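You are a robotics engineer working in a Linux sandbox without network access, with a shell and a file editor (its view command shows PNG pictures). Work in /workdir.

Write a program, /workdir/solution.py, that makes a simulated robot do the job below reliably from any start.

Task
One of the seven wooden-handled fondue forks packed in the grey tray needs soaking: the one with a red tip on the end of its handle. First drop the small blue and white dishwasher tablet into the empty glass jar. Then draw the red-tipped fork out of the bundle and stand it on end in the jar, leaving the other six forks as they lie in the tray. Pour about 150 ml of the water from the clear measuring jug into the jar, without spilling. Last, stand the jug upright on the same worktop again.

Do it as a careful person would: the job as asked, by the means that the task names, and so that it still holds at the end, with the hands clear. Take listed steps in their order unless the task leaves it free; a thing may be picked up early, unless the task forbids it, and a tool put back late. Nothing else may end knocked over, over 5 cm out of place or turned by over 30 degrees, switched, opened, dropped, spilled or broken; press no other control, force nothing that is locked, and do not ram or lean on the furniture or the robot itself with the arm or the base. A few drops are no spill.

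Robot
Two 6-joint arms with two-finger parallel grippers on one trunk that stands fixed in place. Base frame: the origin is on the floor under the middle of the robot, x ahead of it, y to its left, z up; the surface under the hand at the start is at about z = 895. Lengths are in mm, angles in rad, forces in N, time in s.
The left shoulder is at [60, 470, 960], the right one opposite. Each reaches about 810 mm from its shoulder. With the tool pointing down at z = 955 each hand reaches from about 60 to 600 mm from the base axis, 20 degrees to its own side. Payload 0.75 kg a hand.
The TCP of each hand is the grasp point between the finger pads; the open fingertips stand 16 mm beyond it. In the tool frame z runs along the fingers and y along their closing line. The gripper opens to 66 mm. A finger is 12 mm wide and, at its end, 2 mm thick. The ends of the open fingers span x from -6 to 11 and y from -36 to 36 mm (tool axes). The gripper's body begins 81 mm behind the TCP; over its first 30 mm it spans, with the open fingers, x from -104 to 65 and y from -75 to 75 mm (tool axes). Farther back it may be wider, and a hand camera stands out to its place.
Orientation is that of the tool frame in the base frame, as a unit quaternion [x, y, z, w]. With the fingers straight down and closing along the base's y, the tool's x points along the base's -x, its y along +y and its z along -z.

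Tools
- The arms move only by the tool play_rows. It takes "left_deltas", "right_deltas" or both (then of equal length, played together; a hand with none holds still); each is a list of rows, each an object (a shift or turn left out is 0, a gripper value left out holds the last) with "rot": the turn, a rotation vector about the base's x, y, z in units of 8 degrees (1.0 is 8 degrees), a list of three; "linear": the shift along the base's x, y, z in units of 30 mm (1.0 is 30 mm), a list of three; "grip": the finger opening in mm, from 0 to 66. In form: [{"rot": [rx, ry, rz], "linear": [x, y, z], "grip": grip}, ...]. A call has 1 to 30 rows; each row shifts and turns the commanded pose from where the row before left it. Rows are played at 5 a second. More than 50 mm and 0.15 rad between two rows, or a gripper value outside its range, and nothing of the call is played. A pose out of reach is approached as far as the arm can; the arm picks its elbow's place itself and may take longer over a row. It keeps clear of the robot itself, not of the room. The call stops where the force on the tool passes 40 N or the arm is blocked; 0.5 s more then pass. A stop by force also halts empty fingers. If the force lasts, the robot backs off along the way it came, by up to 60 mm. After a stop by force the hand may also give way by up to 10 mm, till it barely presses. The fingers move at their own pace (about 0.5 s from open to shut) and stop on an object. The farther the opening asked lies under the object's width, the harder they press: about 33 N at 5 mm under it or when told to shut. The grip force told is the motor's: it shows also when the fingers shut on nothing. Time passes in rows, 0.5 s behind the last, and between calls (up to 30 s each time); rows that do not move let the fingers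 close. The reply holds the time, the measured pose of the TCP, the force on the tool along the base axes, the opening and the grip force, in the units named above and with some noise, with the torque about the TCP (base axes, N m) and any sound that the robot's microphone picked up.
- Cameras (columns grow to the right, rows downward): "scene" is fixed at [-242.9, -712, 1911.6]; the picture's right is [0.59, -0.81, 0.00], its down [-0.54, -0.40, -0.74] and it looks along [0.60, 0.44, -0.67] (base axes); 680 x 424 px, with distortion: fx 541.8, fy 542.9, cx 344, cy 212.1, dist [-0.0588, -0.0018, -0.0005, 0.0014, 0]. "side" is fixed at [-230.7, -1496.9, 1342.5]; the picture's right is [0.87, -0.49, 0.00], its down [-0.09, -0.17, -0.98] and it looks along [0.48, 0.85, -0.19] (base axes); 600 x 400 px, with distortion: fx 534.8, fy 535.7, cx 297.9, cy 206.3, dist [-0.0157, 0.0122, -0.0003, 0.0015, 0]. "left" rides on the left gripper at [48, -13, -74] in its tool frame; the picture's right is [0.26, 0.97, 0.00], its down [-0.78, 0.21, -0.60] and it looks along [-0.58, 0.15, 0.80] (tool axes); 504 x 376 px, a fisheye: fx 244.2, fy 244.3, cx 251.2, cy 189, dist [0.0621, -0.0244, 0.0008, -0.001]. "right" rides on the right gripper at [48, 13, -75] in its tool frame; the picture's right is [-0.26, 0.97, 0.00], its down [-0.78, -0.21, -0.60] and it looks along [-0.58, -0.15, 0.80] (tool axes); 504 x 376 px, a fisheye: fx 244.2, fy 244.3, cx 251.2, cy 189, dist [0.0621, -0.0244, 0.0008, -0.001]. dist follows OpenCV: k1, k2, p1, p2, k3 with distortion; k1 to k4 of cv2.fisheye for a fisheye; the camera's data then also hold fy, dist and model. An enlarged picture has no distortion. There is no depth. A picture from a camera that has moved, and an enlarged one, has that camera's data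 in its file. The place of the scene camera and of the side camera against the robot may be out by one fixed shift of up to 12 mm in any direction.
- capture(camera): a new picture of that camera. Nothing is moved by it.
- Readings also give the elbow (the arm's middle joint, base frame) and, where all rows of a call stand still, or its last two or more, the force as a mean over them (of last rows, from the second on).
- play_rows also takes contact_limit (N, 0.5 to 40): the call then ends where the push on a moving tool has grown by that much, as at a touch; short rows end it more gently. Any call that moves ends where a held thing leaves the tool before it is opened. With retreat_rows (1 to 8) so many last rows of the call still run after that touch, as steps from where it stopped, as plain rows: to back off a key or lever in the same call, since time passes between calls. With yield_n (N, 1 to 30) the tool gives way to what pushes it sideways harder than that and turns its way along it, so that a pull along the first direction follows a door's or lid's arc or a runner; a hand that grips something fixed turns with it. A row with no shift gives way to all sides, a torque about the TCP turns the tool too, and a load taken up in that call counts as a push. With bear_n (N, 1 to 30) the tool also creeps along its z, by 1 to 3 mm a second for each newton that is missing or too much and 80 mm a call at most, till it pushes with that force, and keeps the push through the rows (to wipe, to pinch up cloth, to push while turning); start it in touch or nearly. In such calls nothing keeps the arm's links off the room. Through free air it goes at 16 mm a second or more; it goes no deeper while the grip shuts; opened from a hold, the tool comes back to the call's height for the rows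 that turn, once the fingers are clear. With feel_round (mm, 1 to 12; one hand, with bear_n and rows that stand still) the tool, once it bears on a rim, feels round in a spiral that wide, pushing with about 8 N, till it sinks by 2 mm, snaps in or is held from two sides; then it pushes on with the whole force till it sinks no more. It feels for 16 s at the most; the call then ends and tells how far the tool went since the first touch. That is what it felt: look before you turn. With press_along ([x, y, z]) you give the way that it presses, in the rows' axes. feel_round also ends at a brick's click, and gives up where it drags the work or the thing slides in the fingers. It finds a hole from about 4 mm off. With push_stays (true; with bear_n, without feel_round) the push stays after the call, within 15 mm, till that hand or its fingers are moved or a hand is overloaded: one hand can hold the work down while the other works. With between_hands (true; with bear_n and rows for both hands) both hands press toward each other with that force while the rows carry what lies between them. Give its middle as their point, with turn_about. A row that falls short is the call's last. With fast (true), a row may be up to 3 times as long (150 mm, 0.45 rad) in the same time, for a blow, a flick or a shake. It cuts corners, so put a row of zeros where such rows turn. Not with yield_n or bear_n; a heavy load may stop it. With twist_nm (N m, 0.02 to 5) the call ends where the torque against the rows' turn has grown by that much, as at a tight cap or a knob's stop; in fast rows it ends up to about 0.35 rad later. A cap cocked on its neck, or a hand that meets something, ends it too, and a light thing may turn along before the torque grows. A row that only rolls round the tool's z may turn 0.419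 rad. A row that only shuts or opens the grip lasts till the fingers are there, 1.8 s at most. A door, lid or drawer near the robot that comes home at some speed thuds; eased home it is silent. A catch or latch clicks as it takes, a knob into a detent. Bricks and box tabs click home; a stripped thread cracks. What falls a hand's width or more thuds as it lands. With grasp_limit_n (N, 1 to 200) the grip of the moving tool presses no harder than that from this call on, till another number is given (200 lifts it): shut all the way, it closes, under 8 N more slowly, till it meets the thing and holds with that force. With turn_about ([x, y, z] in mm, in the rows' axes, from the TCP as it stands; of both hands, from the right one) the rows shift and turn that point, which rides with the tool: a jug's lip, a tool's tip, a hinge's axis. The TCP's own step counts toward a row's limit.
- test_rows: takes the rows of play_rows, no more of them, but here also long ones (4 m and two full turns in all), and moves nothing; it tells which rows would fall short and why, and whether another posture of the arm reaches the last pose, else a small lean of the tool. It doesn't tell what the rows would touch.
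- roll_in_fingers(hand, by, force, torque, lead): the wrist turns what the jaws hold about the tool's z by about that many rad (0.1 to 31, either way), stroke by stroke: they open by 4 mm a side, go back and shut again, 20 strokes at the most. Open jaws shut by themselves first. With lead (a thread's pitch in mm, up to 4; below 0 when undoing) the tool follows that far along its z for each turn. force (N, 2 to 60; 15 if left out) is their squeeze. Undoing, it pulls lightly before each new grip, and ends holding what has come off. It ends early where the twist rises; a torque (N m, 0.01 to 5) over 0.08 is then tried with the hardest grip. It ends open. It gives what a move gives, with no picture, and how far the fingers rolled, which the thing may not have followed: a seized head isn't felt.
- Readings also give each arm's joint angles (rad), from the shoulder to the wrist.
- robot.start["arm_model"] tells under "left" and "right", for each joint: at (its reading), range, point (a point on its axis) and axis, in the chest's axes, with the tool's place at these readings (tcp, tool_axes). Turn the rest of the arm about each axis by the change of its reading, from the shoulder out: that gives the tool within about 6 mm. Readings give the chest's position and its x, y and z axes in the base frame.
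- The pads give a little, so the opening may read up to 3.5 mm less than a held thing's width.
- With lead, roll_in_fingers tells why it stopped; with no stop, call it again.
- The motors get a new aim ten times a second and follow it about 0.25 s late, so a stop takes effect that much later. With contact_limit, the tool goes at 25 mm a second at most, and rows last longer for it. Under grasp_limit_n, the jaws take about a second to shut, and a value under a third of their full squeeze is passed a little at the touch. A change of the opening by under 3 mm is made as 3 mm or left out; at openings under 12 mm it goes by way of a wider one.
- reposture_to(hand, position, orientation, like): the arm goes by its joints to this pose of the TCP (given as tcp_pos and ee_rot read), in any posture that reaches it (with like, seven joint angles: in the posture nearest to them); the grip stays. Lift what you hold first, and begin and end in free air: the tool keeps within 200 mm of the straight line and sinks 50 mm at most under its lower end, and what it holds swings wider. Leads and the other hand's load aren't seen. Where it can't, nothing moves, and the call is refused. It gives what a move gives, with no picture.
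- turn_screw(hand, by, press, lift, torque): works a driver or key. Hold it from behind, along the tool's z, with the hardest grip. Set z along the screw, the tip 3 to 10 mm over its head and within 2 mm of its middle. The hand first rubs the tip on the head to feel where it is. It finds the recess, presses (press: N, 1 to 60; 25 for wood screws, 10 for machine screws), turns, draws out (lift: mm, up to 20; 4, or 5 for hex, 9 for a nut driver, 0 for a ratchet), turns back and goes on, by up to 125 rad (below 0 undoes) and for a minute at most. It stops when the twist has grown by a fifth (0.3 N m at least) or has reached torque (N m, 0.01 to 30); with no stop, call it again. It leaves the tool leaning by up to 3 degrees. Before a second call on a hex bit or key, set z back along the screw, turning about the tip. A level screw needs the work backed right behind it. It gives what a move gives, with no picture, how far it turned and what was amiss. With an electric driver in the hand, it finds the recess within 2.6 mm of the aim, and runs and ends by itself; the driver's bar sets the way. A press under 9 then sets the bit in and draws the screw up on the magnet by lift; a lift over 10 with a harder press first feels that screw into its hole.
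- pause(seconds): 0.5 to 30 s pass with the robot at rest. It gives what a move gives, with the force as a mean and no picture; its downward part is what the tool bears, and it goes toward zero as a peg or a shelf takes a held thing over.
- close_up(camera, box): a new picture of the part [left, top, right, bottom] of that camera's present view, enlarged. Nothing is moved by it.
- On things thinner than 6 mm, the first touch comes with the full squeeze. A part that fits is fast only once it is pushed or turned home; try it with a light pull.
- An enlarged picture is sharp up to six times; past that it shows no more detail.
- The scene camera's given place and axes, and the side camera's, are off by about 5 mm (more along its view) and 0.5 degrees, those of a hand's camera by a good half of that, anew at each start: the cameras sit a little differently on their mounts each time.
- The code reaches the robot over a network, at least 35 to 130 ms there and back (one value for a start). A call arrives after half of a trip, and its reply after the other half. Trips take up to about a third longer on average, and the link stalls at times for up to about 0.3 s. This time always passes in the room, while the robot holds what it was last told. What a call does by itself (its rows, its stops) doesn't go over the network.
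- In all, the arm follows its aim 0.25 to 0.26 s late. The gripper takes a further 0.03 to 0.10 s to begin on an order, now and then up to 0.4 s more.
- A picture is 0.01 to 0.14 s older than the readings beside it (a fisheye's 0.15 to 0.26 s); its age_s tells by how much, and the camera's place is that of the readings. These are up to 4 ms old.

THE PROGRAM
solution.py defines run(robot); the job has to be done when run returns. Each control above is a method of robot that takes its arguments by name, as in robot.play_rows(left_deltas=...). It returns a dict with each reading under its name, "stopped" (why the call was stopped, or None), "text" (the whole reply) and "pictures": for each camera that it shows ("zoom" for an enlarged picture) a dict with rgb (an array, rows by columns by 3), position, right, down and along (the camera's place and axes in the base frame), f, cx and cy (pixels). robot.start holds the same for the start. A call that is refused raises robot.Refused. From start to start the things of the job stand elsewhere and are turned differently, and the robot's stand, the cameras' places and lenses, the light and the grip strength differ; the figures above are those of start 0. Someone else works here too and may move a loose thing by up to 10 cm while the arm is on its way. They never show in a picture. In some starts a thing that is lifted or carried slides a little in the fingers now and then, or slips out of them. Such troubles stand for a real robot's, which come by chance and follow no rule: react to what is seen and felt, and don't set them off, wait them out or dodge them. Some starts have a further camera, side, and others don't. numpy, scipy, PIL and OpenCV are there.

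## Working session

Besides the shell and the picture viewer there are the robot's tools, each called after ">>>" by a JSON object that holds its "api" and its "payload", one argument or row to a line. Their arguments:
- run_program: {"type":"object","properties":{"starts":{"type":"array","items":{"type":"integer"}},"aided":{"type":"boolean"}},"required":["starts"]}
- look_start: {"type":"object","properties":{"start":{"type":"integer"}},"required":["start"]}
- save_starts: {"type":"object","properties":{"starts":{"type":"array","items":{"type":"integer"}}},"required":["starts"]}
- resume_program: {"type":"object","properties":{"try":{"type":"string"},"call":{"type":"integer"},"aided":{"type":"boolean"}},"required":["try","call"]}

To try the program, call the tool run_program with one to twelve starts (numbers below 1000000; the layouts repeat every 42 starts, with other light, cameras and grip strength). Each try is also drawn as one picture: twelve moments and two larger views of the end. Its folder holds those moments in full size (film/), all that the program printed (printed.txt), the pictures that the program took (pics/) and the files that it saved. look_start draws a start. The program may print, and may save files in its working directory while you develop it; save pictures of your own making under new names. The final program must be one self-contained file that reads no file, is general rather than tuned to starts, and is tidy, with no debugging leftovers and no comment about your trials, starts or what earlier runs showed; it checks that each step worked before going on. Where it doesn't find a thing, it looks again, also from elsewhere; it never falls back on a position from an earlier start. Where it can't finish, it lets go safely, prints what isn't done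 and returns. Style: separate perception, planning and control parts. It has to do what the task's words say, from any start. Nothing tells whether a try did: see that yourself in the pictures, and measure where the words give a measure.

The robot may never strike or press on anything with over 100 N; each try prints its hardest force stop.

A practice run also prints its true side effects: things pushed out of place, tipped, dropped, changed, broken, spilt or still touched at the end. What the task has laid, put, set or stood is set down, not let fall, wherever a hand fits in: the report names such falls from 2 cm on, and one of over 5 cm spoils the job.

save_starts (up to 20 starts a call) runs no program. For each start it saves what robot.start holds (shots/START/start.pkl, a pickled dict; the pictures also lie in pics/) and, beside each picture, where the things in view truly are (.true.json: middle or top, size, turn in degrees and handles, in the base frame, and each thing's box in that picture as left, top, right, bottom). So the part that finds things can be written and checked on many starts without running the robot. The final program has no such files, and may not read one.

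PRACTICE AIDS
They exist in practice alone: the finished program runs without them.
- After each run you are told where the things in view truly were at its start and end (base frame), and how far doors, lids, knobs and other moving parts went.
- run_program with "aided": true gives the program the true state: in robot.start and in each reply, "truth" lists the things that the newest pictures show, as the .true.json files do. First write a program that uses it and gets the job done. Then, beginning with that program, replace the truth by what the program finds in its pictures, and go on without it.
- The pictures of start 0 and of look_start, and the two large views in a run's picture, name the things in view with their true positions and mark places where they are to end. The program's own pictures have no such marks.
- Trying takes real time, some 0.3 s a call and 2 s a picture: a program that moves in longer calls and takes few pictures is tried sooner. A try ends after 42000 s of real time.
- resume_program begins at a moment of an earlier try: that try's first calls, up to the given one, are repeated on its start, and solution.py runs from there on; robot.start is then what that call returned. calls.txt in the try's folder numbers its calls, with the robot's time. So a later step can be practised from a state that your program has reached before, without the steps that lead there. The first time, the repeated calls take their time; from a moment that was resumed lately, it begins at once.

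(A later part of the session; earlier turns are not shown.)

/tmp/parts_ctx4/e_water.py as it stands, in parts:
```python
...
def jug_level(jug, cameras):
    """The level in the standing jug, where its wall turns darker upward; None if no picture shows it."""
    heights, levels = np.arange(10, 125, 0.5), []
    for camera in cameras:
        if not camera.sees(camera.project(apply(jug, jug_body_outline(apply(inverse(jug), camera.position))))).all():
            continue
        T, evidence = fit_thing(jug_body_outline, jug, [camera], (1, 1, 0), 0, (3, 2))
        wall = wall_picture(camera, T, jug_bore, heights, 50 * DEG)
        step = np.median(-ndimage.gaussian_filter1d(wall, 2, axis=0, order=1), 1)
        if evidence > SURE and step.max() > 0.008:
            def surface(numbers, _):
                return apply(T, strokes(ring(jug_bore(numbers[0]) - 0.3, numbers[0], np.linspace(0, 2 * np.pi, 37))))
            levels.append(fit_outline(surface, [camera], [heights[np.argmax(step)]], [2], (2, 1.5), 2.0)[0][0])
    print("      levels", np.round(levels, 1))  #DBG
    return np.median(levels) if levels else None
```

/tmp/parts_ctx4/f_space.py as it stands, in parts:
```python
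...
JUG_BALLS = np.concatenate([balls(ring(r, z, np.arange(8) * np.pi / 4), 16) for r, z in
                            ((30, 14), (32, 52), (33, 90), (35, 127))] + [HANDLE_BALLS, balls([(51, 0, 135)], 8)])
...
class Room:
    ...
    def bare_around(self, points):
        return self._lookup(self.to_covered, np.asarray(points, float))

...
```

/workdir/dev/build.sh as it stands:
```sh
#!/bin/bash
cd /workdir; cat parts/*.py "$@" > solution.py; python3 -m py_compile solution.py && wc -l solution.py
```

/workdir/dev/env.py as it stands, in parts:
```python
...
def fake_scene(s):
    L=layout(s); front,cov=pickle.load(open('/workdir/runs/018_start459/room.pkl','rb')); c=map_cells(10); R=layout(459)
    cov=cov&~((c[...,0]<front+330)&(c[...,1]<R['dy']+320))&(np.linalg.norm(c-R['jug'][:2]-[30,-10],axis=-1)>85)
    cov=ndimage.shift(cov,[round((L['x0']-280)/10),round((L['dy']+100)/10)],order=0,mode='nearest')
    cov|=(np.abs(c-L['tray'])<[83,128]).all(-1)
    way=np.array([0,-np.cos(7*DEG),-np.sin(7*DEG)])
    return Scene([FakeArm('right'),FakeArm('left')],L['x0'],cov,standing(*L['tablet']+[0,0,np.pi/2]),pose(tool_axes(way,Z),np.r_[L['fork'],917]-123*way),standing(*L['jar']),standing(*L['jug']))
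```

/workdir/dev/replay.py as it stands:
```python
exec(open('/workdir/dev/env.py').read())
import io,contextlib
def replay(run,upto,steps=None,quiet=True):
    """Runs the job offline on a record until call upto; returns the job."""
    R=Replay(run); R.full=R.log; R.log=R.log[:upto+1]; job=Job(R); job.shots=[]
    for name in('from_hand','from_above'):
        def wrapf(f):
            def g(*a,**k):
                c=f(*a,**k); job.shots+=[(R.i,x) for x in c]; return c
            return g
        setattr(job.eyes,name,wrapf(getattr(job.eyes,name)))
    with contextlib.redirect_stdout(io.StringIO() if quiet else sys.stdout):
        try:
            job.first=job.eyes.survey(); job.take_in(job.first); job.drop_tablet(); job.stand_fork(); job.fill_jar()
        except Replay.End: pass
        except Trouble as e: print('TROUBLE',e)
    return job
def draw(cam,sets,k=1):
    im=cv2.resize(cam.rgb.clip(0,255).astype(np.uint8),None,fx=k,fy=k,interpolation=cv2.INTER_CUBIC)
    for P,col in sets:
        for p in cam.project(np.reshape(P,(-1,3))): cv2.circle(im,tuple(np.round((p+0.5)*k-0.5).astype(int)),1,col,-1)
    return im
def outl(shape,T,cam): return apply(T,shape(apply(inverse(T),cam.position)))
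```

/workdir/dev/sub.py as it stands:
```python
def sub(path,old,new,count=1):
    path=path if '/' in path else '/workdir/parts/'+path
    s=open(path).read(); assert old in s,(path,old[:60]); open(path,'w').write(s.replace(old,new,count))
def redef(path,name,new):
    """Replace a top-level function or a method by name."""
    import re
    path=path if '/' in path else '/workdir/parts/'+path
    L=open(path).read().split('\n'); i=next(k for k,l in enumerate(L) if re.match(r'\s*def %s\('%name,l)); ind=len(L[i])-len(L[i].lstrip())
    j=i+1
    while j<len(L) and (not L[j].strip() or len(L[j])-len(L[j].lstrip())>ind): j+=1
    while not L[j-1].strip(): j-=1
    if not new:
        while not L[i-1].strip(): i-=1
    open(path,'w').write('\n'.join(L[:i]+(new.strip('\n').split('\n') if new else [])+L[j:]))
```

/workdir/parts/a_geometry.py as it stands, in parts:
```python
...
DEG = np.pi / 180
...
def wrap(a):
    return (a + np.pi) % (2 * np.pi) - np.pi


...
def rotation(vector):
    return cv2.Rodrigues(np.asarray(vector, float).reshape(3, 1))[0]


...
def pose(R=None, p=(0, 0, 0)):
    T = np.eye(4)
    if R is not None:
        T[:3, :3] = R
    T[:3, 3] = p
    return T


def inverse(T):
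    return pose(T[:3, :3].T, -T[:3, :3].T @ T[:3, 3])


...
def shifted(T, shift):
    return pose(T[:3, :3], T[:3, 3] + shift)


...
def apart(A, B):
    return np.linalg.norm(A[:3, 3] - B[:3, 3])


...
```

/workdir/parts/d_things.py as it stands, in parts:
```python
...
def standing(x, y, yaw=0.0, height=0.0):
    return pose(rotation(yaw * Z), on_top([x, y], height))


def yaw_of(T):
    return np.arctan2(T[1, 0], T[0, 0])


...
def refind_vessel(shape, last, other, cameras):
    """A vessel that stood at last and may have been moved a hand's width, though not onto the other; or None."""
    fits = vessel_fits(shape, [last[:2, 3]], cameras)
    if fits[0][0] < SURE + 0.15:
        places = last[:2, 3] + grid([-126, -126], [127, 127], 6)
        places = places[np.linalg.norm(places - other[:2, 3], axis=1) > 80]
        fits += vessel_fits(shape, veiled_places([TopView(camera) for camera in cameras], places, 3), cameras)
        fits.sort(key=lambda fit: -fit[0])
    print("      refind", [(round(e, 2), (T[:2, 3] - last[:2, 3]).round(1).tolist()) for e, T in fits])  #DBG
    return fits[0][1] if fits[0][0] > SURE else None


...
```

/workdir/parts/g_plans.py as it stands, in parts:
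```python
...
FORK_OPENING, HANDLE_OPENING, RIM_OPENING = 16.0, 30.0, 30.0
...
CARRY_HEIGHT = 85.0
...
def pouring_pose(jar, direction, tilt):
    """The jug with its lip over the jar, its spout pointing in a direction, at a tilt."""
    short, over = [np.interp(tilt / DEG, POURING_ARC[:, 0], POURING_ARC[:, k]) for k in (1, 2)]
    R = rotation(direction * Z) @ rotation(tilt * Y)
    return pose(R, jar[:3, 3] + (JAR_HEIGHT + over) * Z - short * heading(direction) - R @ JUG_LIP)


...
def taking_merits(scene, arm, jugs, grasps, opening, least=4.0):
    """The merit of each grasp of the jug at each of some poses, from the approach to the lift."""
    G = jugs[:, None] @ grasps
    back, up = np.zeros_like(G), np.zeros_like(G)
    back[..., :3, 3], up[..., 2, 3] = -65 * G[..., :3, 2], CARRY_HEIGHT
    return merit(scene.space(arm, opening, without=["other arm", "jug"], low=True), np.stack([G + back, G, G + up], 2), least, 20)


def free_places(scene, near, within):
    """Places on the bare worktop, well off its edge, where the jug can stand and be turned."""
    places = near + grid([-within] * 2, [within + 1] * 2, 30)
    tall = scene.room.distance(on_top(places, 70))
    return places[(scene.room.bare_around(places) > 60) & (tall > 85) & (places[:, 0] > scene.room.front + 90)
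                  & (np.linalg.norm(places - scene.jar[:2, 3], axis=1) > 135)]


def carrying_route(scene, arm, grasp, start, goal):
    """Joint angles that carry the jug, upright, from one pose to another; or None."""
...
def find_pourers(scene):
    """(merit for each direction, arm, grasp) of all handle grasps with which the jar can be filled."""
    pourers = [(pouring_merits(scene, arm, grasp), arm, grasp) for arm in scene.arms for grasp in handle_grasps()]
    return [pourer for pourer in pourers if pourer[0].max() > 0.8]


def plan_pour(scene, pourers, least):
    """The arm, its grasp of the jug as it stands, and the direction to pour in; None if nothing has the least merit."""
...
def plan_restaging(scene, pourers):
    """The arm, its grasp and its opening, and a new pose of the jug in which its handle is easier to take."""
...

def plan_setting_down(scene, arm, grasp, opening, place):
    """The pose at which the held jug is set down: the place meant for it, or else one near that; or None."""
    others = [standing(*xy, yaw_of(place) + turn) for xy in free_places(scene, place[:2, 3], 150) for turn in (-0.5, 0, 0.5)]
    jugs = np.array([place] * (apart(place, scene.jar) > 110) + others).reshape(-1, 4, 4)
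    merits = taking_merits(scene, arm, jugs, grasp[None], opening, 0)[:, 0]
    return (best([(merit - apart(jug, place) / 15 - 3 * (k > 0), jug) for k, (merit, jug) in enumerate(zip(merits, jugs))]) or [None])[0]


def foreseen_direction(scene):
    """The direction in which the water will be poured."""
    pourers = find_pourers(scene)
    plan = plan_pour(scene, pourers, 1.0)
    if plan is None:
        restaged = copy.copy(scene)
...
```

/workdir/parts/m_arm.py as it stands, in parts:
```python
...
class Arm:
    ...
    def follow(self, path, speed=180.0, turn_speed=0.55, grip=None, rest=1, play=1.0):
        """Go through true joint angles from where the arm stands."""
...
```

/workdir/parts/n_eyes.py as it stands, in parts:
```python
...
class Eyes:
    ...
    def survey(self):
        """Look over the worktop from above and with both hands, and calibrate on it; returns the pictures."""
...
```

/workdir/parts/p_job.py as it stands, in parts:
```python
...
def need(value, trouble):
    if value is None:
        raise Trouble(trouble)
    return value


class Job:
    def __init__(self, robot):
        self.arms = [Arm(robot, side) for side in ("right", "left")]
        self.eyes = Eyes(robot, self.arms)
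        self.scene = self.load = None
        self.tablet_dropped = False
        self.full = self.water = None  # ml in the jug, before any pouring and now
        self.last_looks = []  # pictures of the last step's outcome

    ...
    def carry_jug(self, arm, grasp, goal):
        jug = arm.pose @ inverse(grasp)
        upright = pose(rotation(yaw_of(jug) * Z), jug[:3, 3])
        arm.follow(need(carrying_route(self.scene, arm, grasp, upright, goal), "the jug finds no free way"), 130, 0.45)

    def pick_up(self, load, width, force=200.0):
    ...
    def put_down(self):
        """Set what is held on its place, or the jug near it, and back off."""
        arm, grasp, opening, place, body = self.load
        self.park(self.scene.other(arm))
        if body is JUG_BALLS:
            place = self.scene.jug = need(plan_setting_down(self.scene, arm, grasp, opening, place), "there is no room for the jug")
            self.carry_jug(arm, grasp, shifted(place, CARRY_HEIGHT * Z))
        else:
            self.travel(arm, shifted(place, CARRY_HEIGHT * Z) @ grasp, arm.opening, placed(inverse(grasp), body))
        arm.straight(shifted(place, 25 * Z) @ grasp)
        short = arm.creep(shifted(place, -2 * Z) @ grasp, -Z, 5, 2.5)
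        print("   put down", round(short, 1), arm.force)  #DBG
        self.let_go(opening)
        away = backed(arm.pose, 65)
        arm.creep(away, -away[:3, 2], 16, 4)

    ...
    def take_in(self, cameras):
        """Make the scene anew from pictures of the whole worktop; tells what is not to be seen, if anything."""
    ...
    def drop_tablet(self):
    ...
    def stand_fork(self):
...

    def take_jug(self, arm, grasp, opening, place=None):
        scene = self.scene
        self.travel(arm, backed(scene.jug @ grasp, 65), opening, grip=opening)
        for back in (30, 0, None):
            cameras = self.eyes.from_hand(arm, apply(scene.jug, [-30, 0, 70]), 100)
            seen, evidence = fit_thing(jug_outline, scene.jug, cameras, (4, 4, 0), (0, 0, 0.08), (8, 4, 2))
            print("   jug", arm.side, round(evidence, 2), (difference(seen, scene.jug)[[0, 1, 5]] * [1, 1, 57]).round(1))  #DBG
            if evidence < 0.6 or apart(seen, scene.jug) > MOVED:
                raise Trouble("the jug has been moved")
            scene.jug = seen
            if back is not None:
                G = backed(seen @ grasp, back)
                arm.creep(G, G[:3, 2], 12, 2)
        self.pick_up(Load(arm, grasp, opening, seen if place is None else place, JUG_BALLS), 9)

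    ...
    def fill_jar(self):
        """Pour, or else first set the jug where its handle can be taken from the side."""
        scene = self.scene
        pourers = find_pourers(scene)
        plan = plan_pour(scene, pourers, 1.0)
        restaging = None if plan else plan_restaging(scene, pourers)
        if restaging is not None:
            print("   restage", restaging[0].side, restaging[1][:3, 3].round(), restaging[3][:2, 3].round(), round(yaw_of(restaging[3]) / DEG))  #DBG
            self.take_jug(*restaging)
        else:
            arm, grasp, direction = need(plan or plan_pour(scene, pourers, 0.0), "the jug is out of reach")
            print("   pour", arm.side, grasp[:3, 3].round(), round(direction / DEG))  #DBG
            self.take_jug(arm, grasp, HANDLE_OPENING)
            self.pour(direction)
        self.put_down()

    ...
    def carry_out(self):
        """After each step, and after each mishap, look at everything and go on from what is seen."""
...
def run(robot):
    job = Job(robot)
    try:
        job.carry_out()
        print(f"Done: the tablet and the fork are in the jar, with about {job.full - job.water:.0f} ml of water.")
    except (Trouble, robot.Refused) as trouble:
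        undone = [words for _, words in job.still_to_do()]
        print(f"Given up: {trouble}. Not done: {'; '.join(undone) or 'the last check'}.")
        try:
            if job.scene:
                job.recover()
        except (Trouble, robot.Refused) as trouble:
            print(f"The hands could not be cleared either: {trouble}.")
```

```bash
cd /workdir && cat > /tmp/ed.py <<'E'
exec(open('/workdir/dev/sub.py').read())
redef('g_plans.py','plan_setting_down','''
def plan_setting_down(scene, arm, grasp, opening, place):
    """The pose at which the held jug is set down: the place meant for it, or else one near that; or None."""
    free = scene.room.bare_around(place[None, :2, 3])[0] > 40 and apart(place, scene.jar) > 110
    spots = [place[:2, 3]] * int(free) + list(free_places(scene, place[:2, 3], 210))
    jugs = np.array([standing(*xy, yaw_of(place) + turn) for xy in spots for turn in np.arange(0, 360, 20) * DEG]).reshape(-1, 4, 4)
    changes = np.array([apart(jug, place) / 80 + 0.15 * abs(wrap(yaw_of(jug) - yaw_of(place))) for jug in jugs])
    scores = taking_merits(scene, arm, jugs, grasp[None], opening, 0)[:, 0] - changes + 3 * (changes < 1e-6)
    for k in np.argsort(-scores)[:min(np.isfinite(scores).sum(), 20)]:
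        if carrying_route(scene, arm, grasp, arm.pose @ inverse(grasp), shifted(jugs[k], CARRY_HEIGHT * Z)) is not None:
            return jugs[k]
    return None
''')
sub('p_job.py','''        jug = arm.pose @ inverse(grasp)
        upright = pose(rotation(yaw_of(jug) * Z), jug[:3, 3])
        arm.follow(need(carrying_route(self.scene, arm, grasp, upright, goal), "the jug finds no free way"), 130, 0.45)
''','''        path = carrying_route(self.scene, arm, grasp, arm.pose @ inverse(grasp), goal)
        arm.follow(need(path, "the jug finds no free way"), 130, 0.45)
''')
sub('p_job.py','def take_jug(self, arm, grasp, opening, place=None):\n        scene = self.scene\n','def take_jug(self, arm, grasp, opening, place):\n        scene = self.scene\n')
sub('p_job.py','seen if place is None else place, JUG_BALLS','place, JUG_BALLS')
sub('p_job.py','self.take_jug(arm, grasp, HANDLE_OPENING)','self.take_jug(arm, grasp, HANDLE_OPENING, self.home)')
sub('p_job.py','        pourers = find_pourers(scene)\n        plan = plan_pour(scene, pourers, 1.0)\n        restaging','        self.home = scene.jug if self.home is None else self.home\n        pourers = find_pourers(scene)\n        plan = plan_pour(scene, pourers, 1.0)\n        restaging')
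sub('p_job.py','        self.tablet_dropped = False\n','        self.tablet_dropped = False\n        self.home = None  # where the jug stood before it was first lifted\n')
sub('p_job.py','        print("   put down", round(short, 1), arm.force)  #DBG','        print("   put down", place[:2, 3].round(), round(yaw_of(place) / DEG), round(short, 1))  #DBG')
sub('e_water.py','    print("      levels", np.round(levels, 1))  #DBG\n','    print("      levels", np.round(levels, 1).tolist())  #DBG\n')
sub('d_things.py','''    print("      refind", [(round(e, 2), (T[:2, 3] - last[:2, 3]).round(1).tolist()) for e, T in fits])  #DBG''','''    print("      refind", [(round(e, 2), (T[:2, 3] - last[:2, 3]).round(1).tolist()) for e, T in fits[:2]])  #DBG''')
E
python3 /tmp/ed.py; cat > dev/t1.py <<'E'
exec(open('/workdir/dev/env.py').read())
import time
for s in range(42):
    sc=fake_scene(s); home=sc.jug; pourers=find_pourers(sc); p=plan_pour(sc,pourers,1.0)
    if p is None: sc.jug=plan_restaging(sc,pourers)[3]; p=plan_pour(sc,pourers,1.0)
    arm,g,d=p; arm.pose=pouring_pose(sc.jar,d,0)@g; t=time.time()
    P=plan_setting_down(sc,arm,g,30,home)
    if P is None or apart(P,home)>1 or abs(wrap(yaw_of(P)-yaw_of(home)))>0.01: print(s,None if P is None else ((P-home)[:2,3].round(),round(wrap(yaw_of(P)-yaw_of(home))/DEG),taking_merits(sc,arm,P[None],g[None],30,0).round(1)),'%.1fs'%(time.time()-t))
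E
python3 dev/t1.py
```

```text
0 (array([-60.,  60.]), 80, array([[1.9]])) 0.4s
1 (array([0., 0.]), 40, array([[2.]])) 0.4s
2 (array([0., 0.]), -120, array([[2.]])) 0.1s
4 (array([0., 0.]), 140, array([[1.2]])) 0.7s
7 (array([-60.,  90.]), 80, array([[0.9]])) 0.5s
10 (array([0., 0.]), 100, array([[2.]])) 0.2s
14 (array([0., 0.]), 20, array([[2.]])) 0.2s
15 (array([-30.,  30.]), 80, array([[1.9]])) 0.1s
16 (array([-90., 180.]), 0, array([[1.6]])) 0.4s
18 (array([-90.,  60.]), 0, array([[1.4]])) 0.1s
19 (array([0., 0.]), 100, array([[2.]])) 0.5s
20 (array([0., 0.]), -140, array([[2.]])) 0.8s
21 (array([0., 0.]), -100, array([[2.]])) 0.2s
27 (array([-90.,  60.]), 20, array([[2.]])) 0.1s
33 (array([0., 0.]), -80, array([[1.8]])) 0.1s
34 (array([0., 0.]), -100, array([[2.]])) 0.1s
35 (array([0., 0.]), -40, array([[1.4]])) 0.1s
36 (array([-30.,  60.]), -80, array([[1.7]])) 0.3s
38 (array([0., 0.]), -160, array([[1.2]])) 0.3s
40 (array([0., 0.]), -120, array([[2.]])) 0.3s
41 (array([ 0., 30.]), -120, array([[1.7]])) 0.2s
```

```bash
cd /workdir && cat > /tmp/ed.py <<'E'
exec(open('/workdir/dev/sub.py').read())
sub('/workdir/dev/replay.py','job.first=job.eyes.survey(); job.take_in(job.first); job.drop_tablet(); job.stand_fork(); job.fill_jar()','job.carry_out()')
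sub('/workdir/dev/replay.py',"    with contextlib","    job.looks=[]; ti=job.take_in\n    def take_in(c): job.looks.append((R.i,c)); return ti(c)\n    job.take_in=take_in\n    with contextlib")
E
python3 /tmp/ed.py; dev/build.sh dev/rec.py
```

```text
2128 solution.py
```

>>> {"api": "run_program", "payload": {
  "starts": [1008,1009,1010,501]
}}

```text
start 1008: the program crashed; ended at 751 s after 369 calls; force stops 0; side effects: measuring jug tipped; spilled 197 ml or g; something was spilt; picture: runs/023_start1008/film.png
truly, at the start (base frame, mm): dishwasher tablet middle [302.0, 86.0, 902.0], turned 83.0 degrees; empty jar middle [394.0, 157.0, 957.0], turned -179.0 degrees; fondue fork middle [370.0, -170.0, 916.0], turned -90.0 degrees; empty jar top [394.0, 157.0, 901.0], turned -179.0 degrees; measuring jug middle [599.0, -163.0, 965.0], turned -165.0 degrees; right worktop top [480.0, -250.0, 895.0], turned -90.0 degrees; fondue fork middle [349.0, -170.0, 916.0], turned -90.0 degrees; fondue fork middle [391.0, -170.0, 916.0], turned -90.0 degrees; thermometer button middle [366.0, -582.0, 917.0], slid to -0.0 (shut 0.0, open 5.0); probe thermometer middle [402.0, -681.0, 904.0], turned -160.0 degrees; kettle switch middle [603.0, -438.0, 933.0], turned to 0.0 degrees (shut 0.0, open 14.0); fork tray middle [370.0, -173.0, 910.0], turned 0.0 degrees; kettle lid middle [701.0, -385.0, 1110.0], turned to -0.0 degrees (shut 0.0, open 82.0); top utensil drawer middle [495.0, -505.0, 796.0], slid to 0.0 (shut 0.0, open 410.0); fondue fork middle [307.0, -170.0, 916.0], turned -90.0 degrees; fondue fork middle [328.0, -170.0, 916.0], turned -90.0 degrees
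truly, at the end (base frame, mm): dishwasher tablet middle [399.0, 170.0, 914.0], turned -166.0 degrees; empty jar middle [395.0, 158.0, 957.0], turned -178.0 degrees; fondue fork middle [370.0, 156.0, 1008.0], turned 3.0 degrees; empty jar top [395.0, 158.0, 901.0], turned -178.0 degrees; measuring jug middle [595.0, -189.0, 929.0], turned -35.0 degrees; right worktop top [480.0, -250.0, 895.0], turned -90.0 degrees; fondue fork middle [349.0, -170.0, 916.0], turned -90.0 degrees; fondue fork middle [391.0, -170.0, 916.0], turned -90.0 degrees; thermometer button middle [366.0, -582.0, 917.0], slid to -0.0 (shut 0.0, open 5.0); probe thermometer middle [402.0, -681.0, 904.0], turned -160.0 degrees; cooker front left knob middle [280.0, -870.0, 857.0], turned to 180.0 degrees (shut 180.0, open 0.0); cooker back left knob middle [280.0, -974.0, 857.0], turned to 180.0 degrees (shut 180.0, open 0.0)
truly, parts that move: thermometer button slides from 0 (shut) to 5 (open) mm: -0 at the start, -0 to -0 on the way, -0 at the end; kettle switch turns from 0 (shut) to 14 (open) degrees: 0 at the start, 0 to 0 on the way, 0 at the end; kettle lid turns from 0 (shut) to 82 (open) degrees: -0 at the start, -0 to -0 on the way, -0 at the end; top utensil drawer slides from 0 (shut) to 410 (open) mm: 0 at the start, 0 to 0 on the way, 0 at the end; cooker front left knob turns from 180 (shut) to 0 (open) degrees: 180 at the start, 180 to 180 on the way, 180 at the end; cooker back left knob turns from 180 (shut) to 0 (open) degrees: 180 at the start, 180 to 180 on the way, 180 at the end; tap spout turns from -25 (shut) to 55 (open) degrees: 0 at the start, 0 to 0 on the way, 0 at the end; top cutlery drawer slides from 0 (shut) to 410 (open) mm: 0 at the start, 0 to 0 on the way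, 0 at the end
ls [44.4, 43.9, 44.1, 44.1, 44.0, 43.9]
   found [[302.0, 85.0], [370.0, -48.0], [395.0, 154.0], [577.0, -171.0]] -166 in jar False False water 210
== drop_tablet [115]
   tablet left 26.0 [-1.9 -1.8]
   tablet left 26.0 [-0.3 -0.1]
      refind [(1.11, [-0.7, 1.1])]
      refind [(0.95, [0.1, -0.4]), (0.95, [0.1, -0.4])]
      tablet shares [0.67, 0.67, 0.92, 1.0, 0.88, 0.83, 0.92, 0.83]
      standing votes 0.76 12
      levels [44.4, 46.3, 43.1, 44.5, 44.2, 43.9, 43.8]
   found [None, [370.0, -48.0], [395.0, 154.0], [577.0, -171.0]] -166 in jar True False water 211
== stand_fork [185]
   fork shut right 95 [0.5 0.3 0.4] 0.8
   held [[1.8, -1.5, -2.4], [-2.4, 2.6, -2.5]]
      refind [(1.25, [0.2, -0.8])]
   down [-2.4  0.3  8.3] prongs [26.7  7.  17.4]
      tablet shares [0.67, 0.67, 0.88, 1.0, 0.96, 0.83, 0.96, 0.96, 0.92]
      standing votes 5.89 12
      levels [44.4, 45.8, 43.9, 44.7, 44.2, 43.9]
   found [None, [308.0, 77.0], [396.0, 155.0], [577.0, -171.0]] -166 in jar True True water 211
== fill_jar [270]
   restage right [ 14.  44. 128.] [517. -51.] -120
   jug right 1.1 [2.2 0.3 0.8]
   jug right 0.95 [-1.5  0.2 -0.5]
   jug right 0.9 [-0.2 -0.1  0.6]
   put down [517. -51.] -120 2.2
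Given up: the jar or the jug is nowhere to be seen. Not done: pouring the water.
Traceback (most recent call last):
  File "solution.py", line 2077, in run
    job.carry_out()
    ~~~~~~~~~~~~~^^
  File "solution.py", line 2071, in carry_out
    self.look_over()
    ~~~~~~~~~~~~~~^^
  File "solution.py", line 1852, in look_over
    raise Trouble(f"{missing} is nowhere to be seen")
<run_path>.Trouble: the jar or the jug is nowhere to be seen

During handling of the above exception, another exception occurred:

Traceback (most recent call last):
  File "solution.py", line 2127, in run
    try: _run(r)
         ~~~~^^^
  File "solution.py", line 2084, in run
    job.recover()
    ~~~~~~~~~~~^^
  File "solution.py", line 1796, in recover
    space = self.scene.space(arm, arm.opening, held, without=["other arm"] + ["jug"] * (loaded and self.load.body is JUG_BALLS))
                                                                             ~~~~~~~~^~~~~~~~~~~~~~~~~~~~~~~~~~~~~~~~~~~~~~~~~~
TypeError: can't multiply sequence by non-int of type 'NoneType'

start 1009: the program crashed; ended at 648 s after 326 calls; force stops 0; side effects: measuring jug tipped; spilled 210 ml or g; measuring jug is still touched; something was spilt; picture: runs/023_start1009/film.png
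truly, at the start (base frame, mm): dishwasher tablet middle [395.0, 9.0, 902.0], turned -46.0 degrees; empty jar middle [499.0, 21.0, 957.0], turned 119.0 degrees; fondue fork middle [370.0, -240.0, 916.0], turned -90.0 degrees; empty jar top [499.0, 21.0, 901.0], turned 119.0 degrees; measuring jug middle [636.0, -216.0, 965.0], turned -118.0 degrees; fondue fork middle [349.0, -240.0, 916.0], turned -90.0 degrees; fondue fork middle [391.0, -240.0, 916.0], turned -90.0 degrees; thermometer button middle [366.0, -682.0, 917.0], slid to -0.0 (shut 0.0, open 5.0); fork tray middle [370.0, -243.0, 910.0], turned 0.0 degrees; probe thermometer middle [402.0, -781.0, 904.0], turned -160.0 degrees; fondue fork middle [307.0, -240.0, 916.0], turned -90.0 degrees; fondue fork middle [328.0, -240.0, 916.0], turned -90.0 degrees; fondue fork middle [412.0, -240.0, 916.0], turned -90.0 degrees; kettle switch middle [603.0, -538.0, 933.0], turned to 0.0 degrees (shut 0.0, open 14.0); fondue fork middle [433.0, -240.0, 916.0], turned -90.0 degrees; tap spout middle [655.0, 590.0, 1033.0], turned to 0.0 degrees (shut -25.0, open 55.0)
truly, at the end (base frame, mm): dishwasher tablet middle [494.0, 6.0, 914.0], turned 117.0 degrees; empty jar middle [499.0, 21.0, 957.0], turned 119.0 degrees; fondue fork middle [510.0, -1.0, 1008.0], turned 117.0 degrees; empty jar top [499.0, 21.0, 901.0], turned 119.0 degrees; measuring jug middle [566.0, -250.0, 989.0], turned 34.0 degrees; right worktop top [480.0, -350.0, 895.0], turned -90.0 degrees; fondue fork middle [349.0, -240.0, 916.0], turned -90.0 degrees; fondue fork middle [391.0, -240.0, 916.0], turned -90.0 degrees; fondue fork middle [433.0, -240.0, 916.0], turned -90.0 degrees; fondue fork middle [412.0, -240.0, 916.0], turned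 -90.0 degrees; fork tray middle [370.0, -243.0, 910.0], turned 0.0 degrees; fondue fork middle [328.0, -240.0, 916.0], turned -90.0 degrees; fondue fork middle [307.0, -240.0, 916.0], turned -90.0 degrees; wooden block middle [710.0, -35.0, 1005.0], turned -90.0 degrees; kettle lid middle [701.0, -485.0, 1110.0], turned to -0.0 degrees (shut 0.0, open 82.0); top cutlery drawer middle [495.0, -25.0, 796.0], slid to 0.0 (shut 0.0, open 410.0)
truly, parts that move: thermometer button slides from 0 (shut) to 5 (open) mm: -0 at the start, -0 to -0 on the way, -0 at the end; kettle switch turns from 0 (shut) to 14 (open) degrees: 0 at the start, 0 to 0 on the way, 0 at the end; tap spout turns from -25 (shut) to 55 (open) degrees: 0 at the start, 0 to 0 on the way, 0 at the end; cooker front left knob turns from 180 (shut) to 0 (open) degrees: 180 at the start, 180 to 180 on the way, 180 at the end; kettle lid turns from 0 (shut) to 82 (open) degrees: -0 at the start, -0 to -0 on the way, -0 at the end; top cutlery drawer slides from 0 (shut) to 410 (open) mm: 0 at the start, 0 to 0 on the way, 0 at the end; kitchen tap lever turns from 0 (shut) to 32 (open) degrees: -0 at the start, -0 to -0 on the way, -0 at the end; compost bucket handle turns from 0 (shut) to 170 (open) degrees: -0 at the start, -0 to -0 on the way, -0 at the end
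t 49.1
   held 0.65 [  0.3 -24.6  -0.5 -13.3   0.8  -1.3] tilt 60.3
      refind [(1.14, [-0.0, 0.1])]
   water 222 ready 58.6 end 79.6 [308]
   read tilt 79.3 lip [-6.5  0.5 28.7]
   held 0.66 [ 0.7 14.2  1.8  6.2  1.1  3.2] tilt 80.8
While pouring the water: the right hand has lost what it held.
   at [326]
Traceback (most recent call last):
  File "solution.py", line 2066, in carry_out
    step()
    ~~~~^^
  File "solution.py", line 2044, in fill_jar
    self.put_down()
    ~~~~~~~~~~~~~^^
  File "solution.py", line 1781, in put_down
    short = arm.creep(shifted(place, -2 * Z) @ grasp, -Z, 5, 2.5)
  File "solution.py", line 1577, in creep
    self.straight(shifted(T, (advance - left) * way), speed=40, play=0.8)
    ~~~~~~~~~~~~~^^^^^^^^^^^^^^^^^^^^^^^^^^^^^^^^^^^^^^^^^^^^^^^^^^^^^^^^
  File "solution.py", line 1556, in straight
    self.follow(self.joints_along([between(self.pose, T, t) for t in np.linspace(0, 1, count + 1)[1:]]), speed, 0.4, play=play)
    ~~~~~~~~~~~^^^^^^^^^^^^^^^^^^^^^^^^^^^^^^^^^^^^^^^^^^^^^^^^^^^^^^^^^^^^^^^^^^^^^^^^^^^^^^^^^^^^^^^^^^^^^^^^^^^^^^^^^^^^^^^^
  File "solution.py", line 1544, in follow
    self._play(rows + [{}] * rest)
    ~~~~~~~~~~^^^^^^^^^^^^^^^^^^^^
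  File "solution.py", line 1506, in _play
    self.note(self.robot.play_rows(**{self.side + "_deltas": rows}, **options))
    ~~~~~~~~~^^^^^^^^^^^^^^^^^^^^^^^^^^^^^^^^^^^^^^^^^^^^^^^^^^^^^^^^^^^^^^^^^^
  File "solution.py", line 1480, in note
    raise Trouble(f"the {side} hand has lost what it held")
<run_path>.Trouble: the right hand has lost what it held

During handling of the above exception, another exception occurred:

Traceback (most recent call last):
  File "solution.py", line 2127, in run
    try: _run(r)
         ~~~~^^^
  File "solution.py", line 2077, in run
    job.carry_out()
    ~~~~~~~~~~~~~^^
  File "solution.py", line 2070, in carry_out
    self.recover()
    ~~~~~~~~~~~~^^
  File "solution.py", line 1796, in recover
    space = self.scene.space(arm, arm.opening, held, without=["other arm"] + ["jug"] * (loaded and self.load.body is JUG_BALLS))
                                                                             ~~~~~~~~^~~~~~~~~~~~~~~~~~~~~~~~~~~~~~~~~~~~~~~~~~
TypeError: can't multiply sequence by non-int of type 'NoneType'

start 1010: the program ran to its end; ended at 711 s after 367 calls; force stops 0; side effects: none; picture: runs/023_start1010/film.png
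truly, at the start (base frame, mm): dishwasher tablet middle [264.0, -87.0, 902.0], turned 115.0 degrees; empty jar middle [298.0, 22.0, 957.0], turned -61.0 degrees; fondue fork middle [320.0, -283.0, 916.0], turned -90.0 degrees; empty jar top [298.0, 22.0, 901.0], turned -61.0 degrees; measuring jug middle [601.0, -225.0, 965.0], turned -174.0 degrees; right worktop top [430.0, -350.0, 895.0], turned -90.0 degrees; fondue fork middle [299.0, -283.0, 916.0], turned -90.0 degrees; fondue fork middle [341.0, -283.0, 916.0], turned -90.0 degrees; fondue fork middle [278.0, -283.0, 916.0], turned -90.0 degrees; fondue fork middle [257.0, -283.0, 916.0], turned -90.0 degrees; fondue fork middle [362.0, -283.0, 916.0], turned -90.0 degrees; fondue fork middle [383.0, -283.0, 916.0], turned -90.0 degrees; fork tray middle [320.0, -286.0, 910.0], turned 0.0 degrees; tap spout middle [605.0, 590.0, 1033.0], turned to 0.0 degrees (shut -25.0, open 55.0); kitchen tap lever middle [714.0, 552.0, 1085.0], turned to -0.0 degrees (shut 0.0, open 32.0)
truly, at the end (base frame, mm): dishwasher tablet middle [307.0, 37.0, 908.0], turned 2.0 degrees; empty jar middle [298.0, 22.0, 957.0], turned -61.0 degrees; fondue fork middle [323.0, 21.0, 1008.0], turned 178.0 degrees; empty jar top [298.0, 22.0, 901.0], turned -61.0 degrees; measuring jug middle [566.0, -203.0, 965.0], turned -75.0 degrees; right worktop top [430.0, -350.0, 895.0], turned -90.0 degrees; fondue fork middle [299.0, -283.0, 916.0], turned -90.0 degrees; fondue fork middle [341.0, -283.0, 916.0], turned -90.0 degrees; thermometer button middle [316.0, -682.0, 917.0], slid to -0.0 (shut 0.0, open 5.0); probe thermometer middle [352.0, -781.0, 904.0], turned -160.0 degrees; cooker front left knob middle [230.0, -970.0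, 857.0], turned to 180.0 degrees (shut 180.0, open 0.0)
truly, parts that move: tap spout turns from -25 (shut) to 55 (open) degrees: 0 at the start, 0 to 0 on the way, 0 at the end; kitchen tap lever turns from 0 (shut) to 32 (open) degrees: -0 at the start, -0 to -0 on the way, -0 at the end; thermometer button slides from 0 (shut) to 5 (open) mm: -0 at the start, -0 to -0 on the way, -0 at the end; cooker front left knob turns from 180 (shut) to 0 (open) degrees: 180 at the start, 180 to 180 on the way, 180 at the end; kettle lid turns from 0 (shut) to 82 (open) degrees: -0 at the start, -0 to -0 on the way, -0 at the end; kettle switch turns from 0 (shut) to 14 (open) degrees: 0 at the start, 0 to 0 on the way, 0 at the end; top cutlery drawer slides from 0 (shut) to 410 (open) mm: 0 at the start, 0 to 0 on the way, 0 at the end; compost bucket handle turns from 0 (shut) to 170 (open) degrees: -0 at the start, -0 to -0 on the way, -0 at the end
      tablet shares [0.0, 0.04, 0.0]
      standing votes 1.0 12
      levels [45.5, 45.3, 45.6, 45.7, 45.2]
   found [[259.0, -85.0], [317.0, -160.0], [296.0, 21.0], [575.0, -230.0]] -174 in jar False False water 218
== drop_tablet [25]
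   tablet right 26.0 [ 2.  -1.9]
   tablet right 26.0 [0.3 0.1]
      refind [(1.25, [-0.6, -0.4])]
      refind [(1.19, [0.1, 0.2])]
      tablet shares [1.0, 1.0, 0.96, 0.96]
      standing votes 1.0 13
      levels [45.4, 45.3, 45.3, 45.8, 45.3]
   found [None, [317.0, -160.0], [296.0, 21.0], [575.0, -230.0]] -174 in jar True False water 217
== stand_fork [96]
   fork shut right 75 [0.  0.5 0.3] 0.7
   held [[-0.6, 1.0, 4.9], [-0.2, -11.8, 4.6]]
      refind [(1.35, [1.1, 0.6])]
   down [0.8 0.3 2.9] prongs [-25.1   6.1  12.9]
      tablet shares [1.0, 1.0, 0.96, 1.0]
      standing votes 5.96 13
      levels [45.3, 45.4, 45.8, 46.0, 45.3]
   found [None, [429.0, -84.0], [296.0, 22.0], [575.0, -230.0]] -174 in jar True True water 217
== fill_jar [182]
   restage right [ 14. -44. 128.] [ 485. -230.] -100
   jug right 1.1 [0.2 0.3 0. ]
   jug right 0.99 [-0.3 -0.1  0.5]
   jug right 0.88 [ 0.3 -0.   0.2]
   put down [ 485. -230.] -100 6.3
      tablet shares [1.0, 1.0, 0.96]
      standing votes 4.96 12
      levels [45.0, 44.3, 43.5, 45.1]
   found [None, [429.0, -84.0], [296.0, 21.0], [484.0, -226.0]] -93 in jar True True water 213
== fill_jar [254]
   pour right [-85.   6.  85.] 0
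   jug right 0.91 [ 3.8 -3.8  0.7]
   jug right 0.9 [-1.8 -0.1 -0.8]
   jug right 0.85 [-4.1  1.6 -1.9]
      refind [(1.35, [0.0, -0.7])]
   held 1.22 [-8.7 -7.  -4.4 -6.4  4.5  5.6] tilt 34.4
   held 1.33 [-2.  -2.8 -0.5 -5.   2.3  1.7] tilt 52.7
   held 1.31 [-0.3  0.3  0.  -0.4  0.1  0.3] tilt 58.6
      refind [(1.24, [-0.0, -0.1])]
   water 213 ready 59.1 end 80.4 [305]
   read tilt 80.1 lip [-8.6 -1.9 17.4]
   held 1.21 [ 0.1 -0.4  0.7 -0.4 -0.6  0.2] tilt 79.6
   put down [ 575. -230.] -74 0.9
      tablet shares [0.5, 0.92, 0.54]
      standing votes 4.96 12
      levels [17.4, 17.8, 16.4, 17.1, 16.3]
   found [None, [429.0, -84.0], [296.0, 21.0], [571.0, -229.0]] -75 in jar False True water 67
Done: the tablet and the fork are in the jar, with about 146 ml of water.

start 501: the program crashed; ended at 97 s after 40 calls; force stops 0; side effects: none; picture: runs/023_start501/film.png
truly, at the start (base frame, mm): dishwasher tablet middle [455.0, -117.0, 902.0], turned 134.0 degrees; empty jar middle [394.0, 13.0, 957.0], turned -127.0 degrees; fondue fork middle [370.0, -284.0, 916.0], turned -90.0 degrees; empty jar top [394.0, 13.0, 901.0], turned -127.0 degrees; measuring jug middle [583.0, -184.0, 965.0], turned -2.0 degrees; right worktop top [480.0, -350.0, 895.0], turned -90.0 degrees; fondue fork middle [349.0, -284.0, 916.0], turned -90.0 degrees; fondue fork middle [391.0, -284.0, 916.0], turned -90.0 degrees; fondue fork middle [307.0, -284.0, 916.0], turned -90.0 degrees; fondue fork middle [328.0, -284.0, 916.0], turned -90.0 degrees; fondue fork middle [412.0, -284.0, 916.0], turned -90.0 degrees; fork tray middle [370.0, -287.0, 910.0], turned 0.0 degrees; fondue fork middle [433.0, -284.0, 916.0], turned -90.0 degrees; tap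 spout middle [655.0, 590.0, 1033.0], turned to 0.0 degrees (shut -25.0, open 55.0)
truly, at the end (base frame, mm): dishwasher tablet middle [496.0, -162.0, 902.0], turned 135.0 degrees; empty jar middle [394.0, 13.0, 957.0], turned -127.0 degrees; fondue fork middle [370.0, -284.0, 916.0], turned -90.0 degrees; empty jar top [394.0, 13.0, 901.0], turned -127.0 degrees; measuring jug middle [583.0, -184.0, 965.0], turned -2.0 degrees; right worktop top [480.0, -350.0, 895.0], turned -90.0 degrees; fondue fork middle [349.0, -284.0, 916.0], turned -90.0 degrees; fondue fork middle [391.0, -284.0, 916.0], turned -90.0 degrees; fondue fork middle [433.0, -284.0, 916.0], turned -90.0 degrees; fondue fork middle [412.0, -284.0, 916.0], turned -90.0 degrees; fondue fork middle [328.0, -284.0, 916.0], turned -90.0 degrees; top cutlery drawer middle [495.0, -25.0, 796.0], slid to 0.0 (shut 0.0, open 410.0); fondue fork middle [307.0, -284.0, 916.0], turned -90.0 degrees; fork tray middle [370.0, -287.0, 910.0], turned 0.0 degrees; wooden block middle [710.0, -35.0, 1005.0], turned -90.0 degrees; middle cutlery drawer middle [470.0, -25.0, 588.0], slid to 0.0 (shut 0.0, open 410.0)
truly, parts that move: tap spout turns from -25 (shut) to 55 (open) degrees: 0 at the start, 0 to 0 on the way, 0 at the end; thermometer button slides from 0 (shut) to 5 (open) mm: -0 at the start, -0 to -0 on the way, -0 at the end; cooker front left knob turns from 180 (shut) to 0 (open) degrees: 180 at the start, 180 to 180 on the way, 180 at the end; kettle lid turns from 0 (shut) to 82 (open) degrees: -0 at the start, -0 to -0 on the way, -0 at the end; kettle switch turns from 0 (shut) to 14 (open) degrees: 0 at the start, 0 to 0 on the way, 0 at the end; top cutlery drawer slides from 0 (shut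) to 410 (open) mm: 0 at the start, 0 to 0 on the way, 0 at the end; kitchen tap lever turns from 0 (shut) to 32 (open) degrees: -0 at the start, -0 to -0 on the way, -0 at the end; soap pump slides from 0 (shut) to 12 (open) mm: -0 at the start, -0 to -0 on the way, -0 at the end
      tablet shares [0.0, 0.0, 0.0, 0.0, 0.0, 0.0]
      standing votes 1.0 12
      levels [52.8, 52.9, 51.3, 52.1, 52.3, 52.5, 52.0]
   found [[456.0, -121.0], [371.0, -161.0], [395.0, 12.0], [610.0, -186.0]] -1 in jar False False water 255
== drop_tablet [25]
   tablet right 26.0 [1.1 3.3]
While dropping the tablet into the jar: the tablet has been moved.
   at [40]
Traceback (most recent call last):
  File "solution.py", line 2066, in carry_out
    step()
    ~~~~^^
  File "solution.py", line 1884, in drop_tablet
    self.take_tablet()
    ~~~~~~~~~~~~~~~~^^
  File "solution.py", line 1876, in take_tablet
    seen = need(find_tablet(self.eyes.from_hand(arm, tablet[:3, 3], 50), near=tablet), "the tablet has been moved")
  File "solution.py", line 1725, in need
    raise Trouble(trouble)
<run_path>.Trouble: the tablet has been moved

During handling of the above exception, another exception occurred:

Traceback (most recent call last):
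  File "solution.py", line 2127, in run
    try: _run(r)
         ~~~~^^^
  File "solution.py", line 2077, in run
    job.carry_out()
    ~~~~~~~~~~~~~^^
  File "solution.py", line 2070, in carry_out
    self.recover()
    ~~~~~~~~~~~~^^
  File "solution.py", line 1796, in recover
    space = self.scene.space(arm, arm.opening, held, without=["other arm"] + ["jug"] * (loaded and self.load.body is JUG_BALLS))
                                                                             ~~~~~~~~^~~~~~~~~~~~~~~~~~~~~~~~~~~~~~~~~~~~~~~~~~
TypeError: can't multiply sequence by non-int of type 'NoneType'
```

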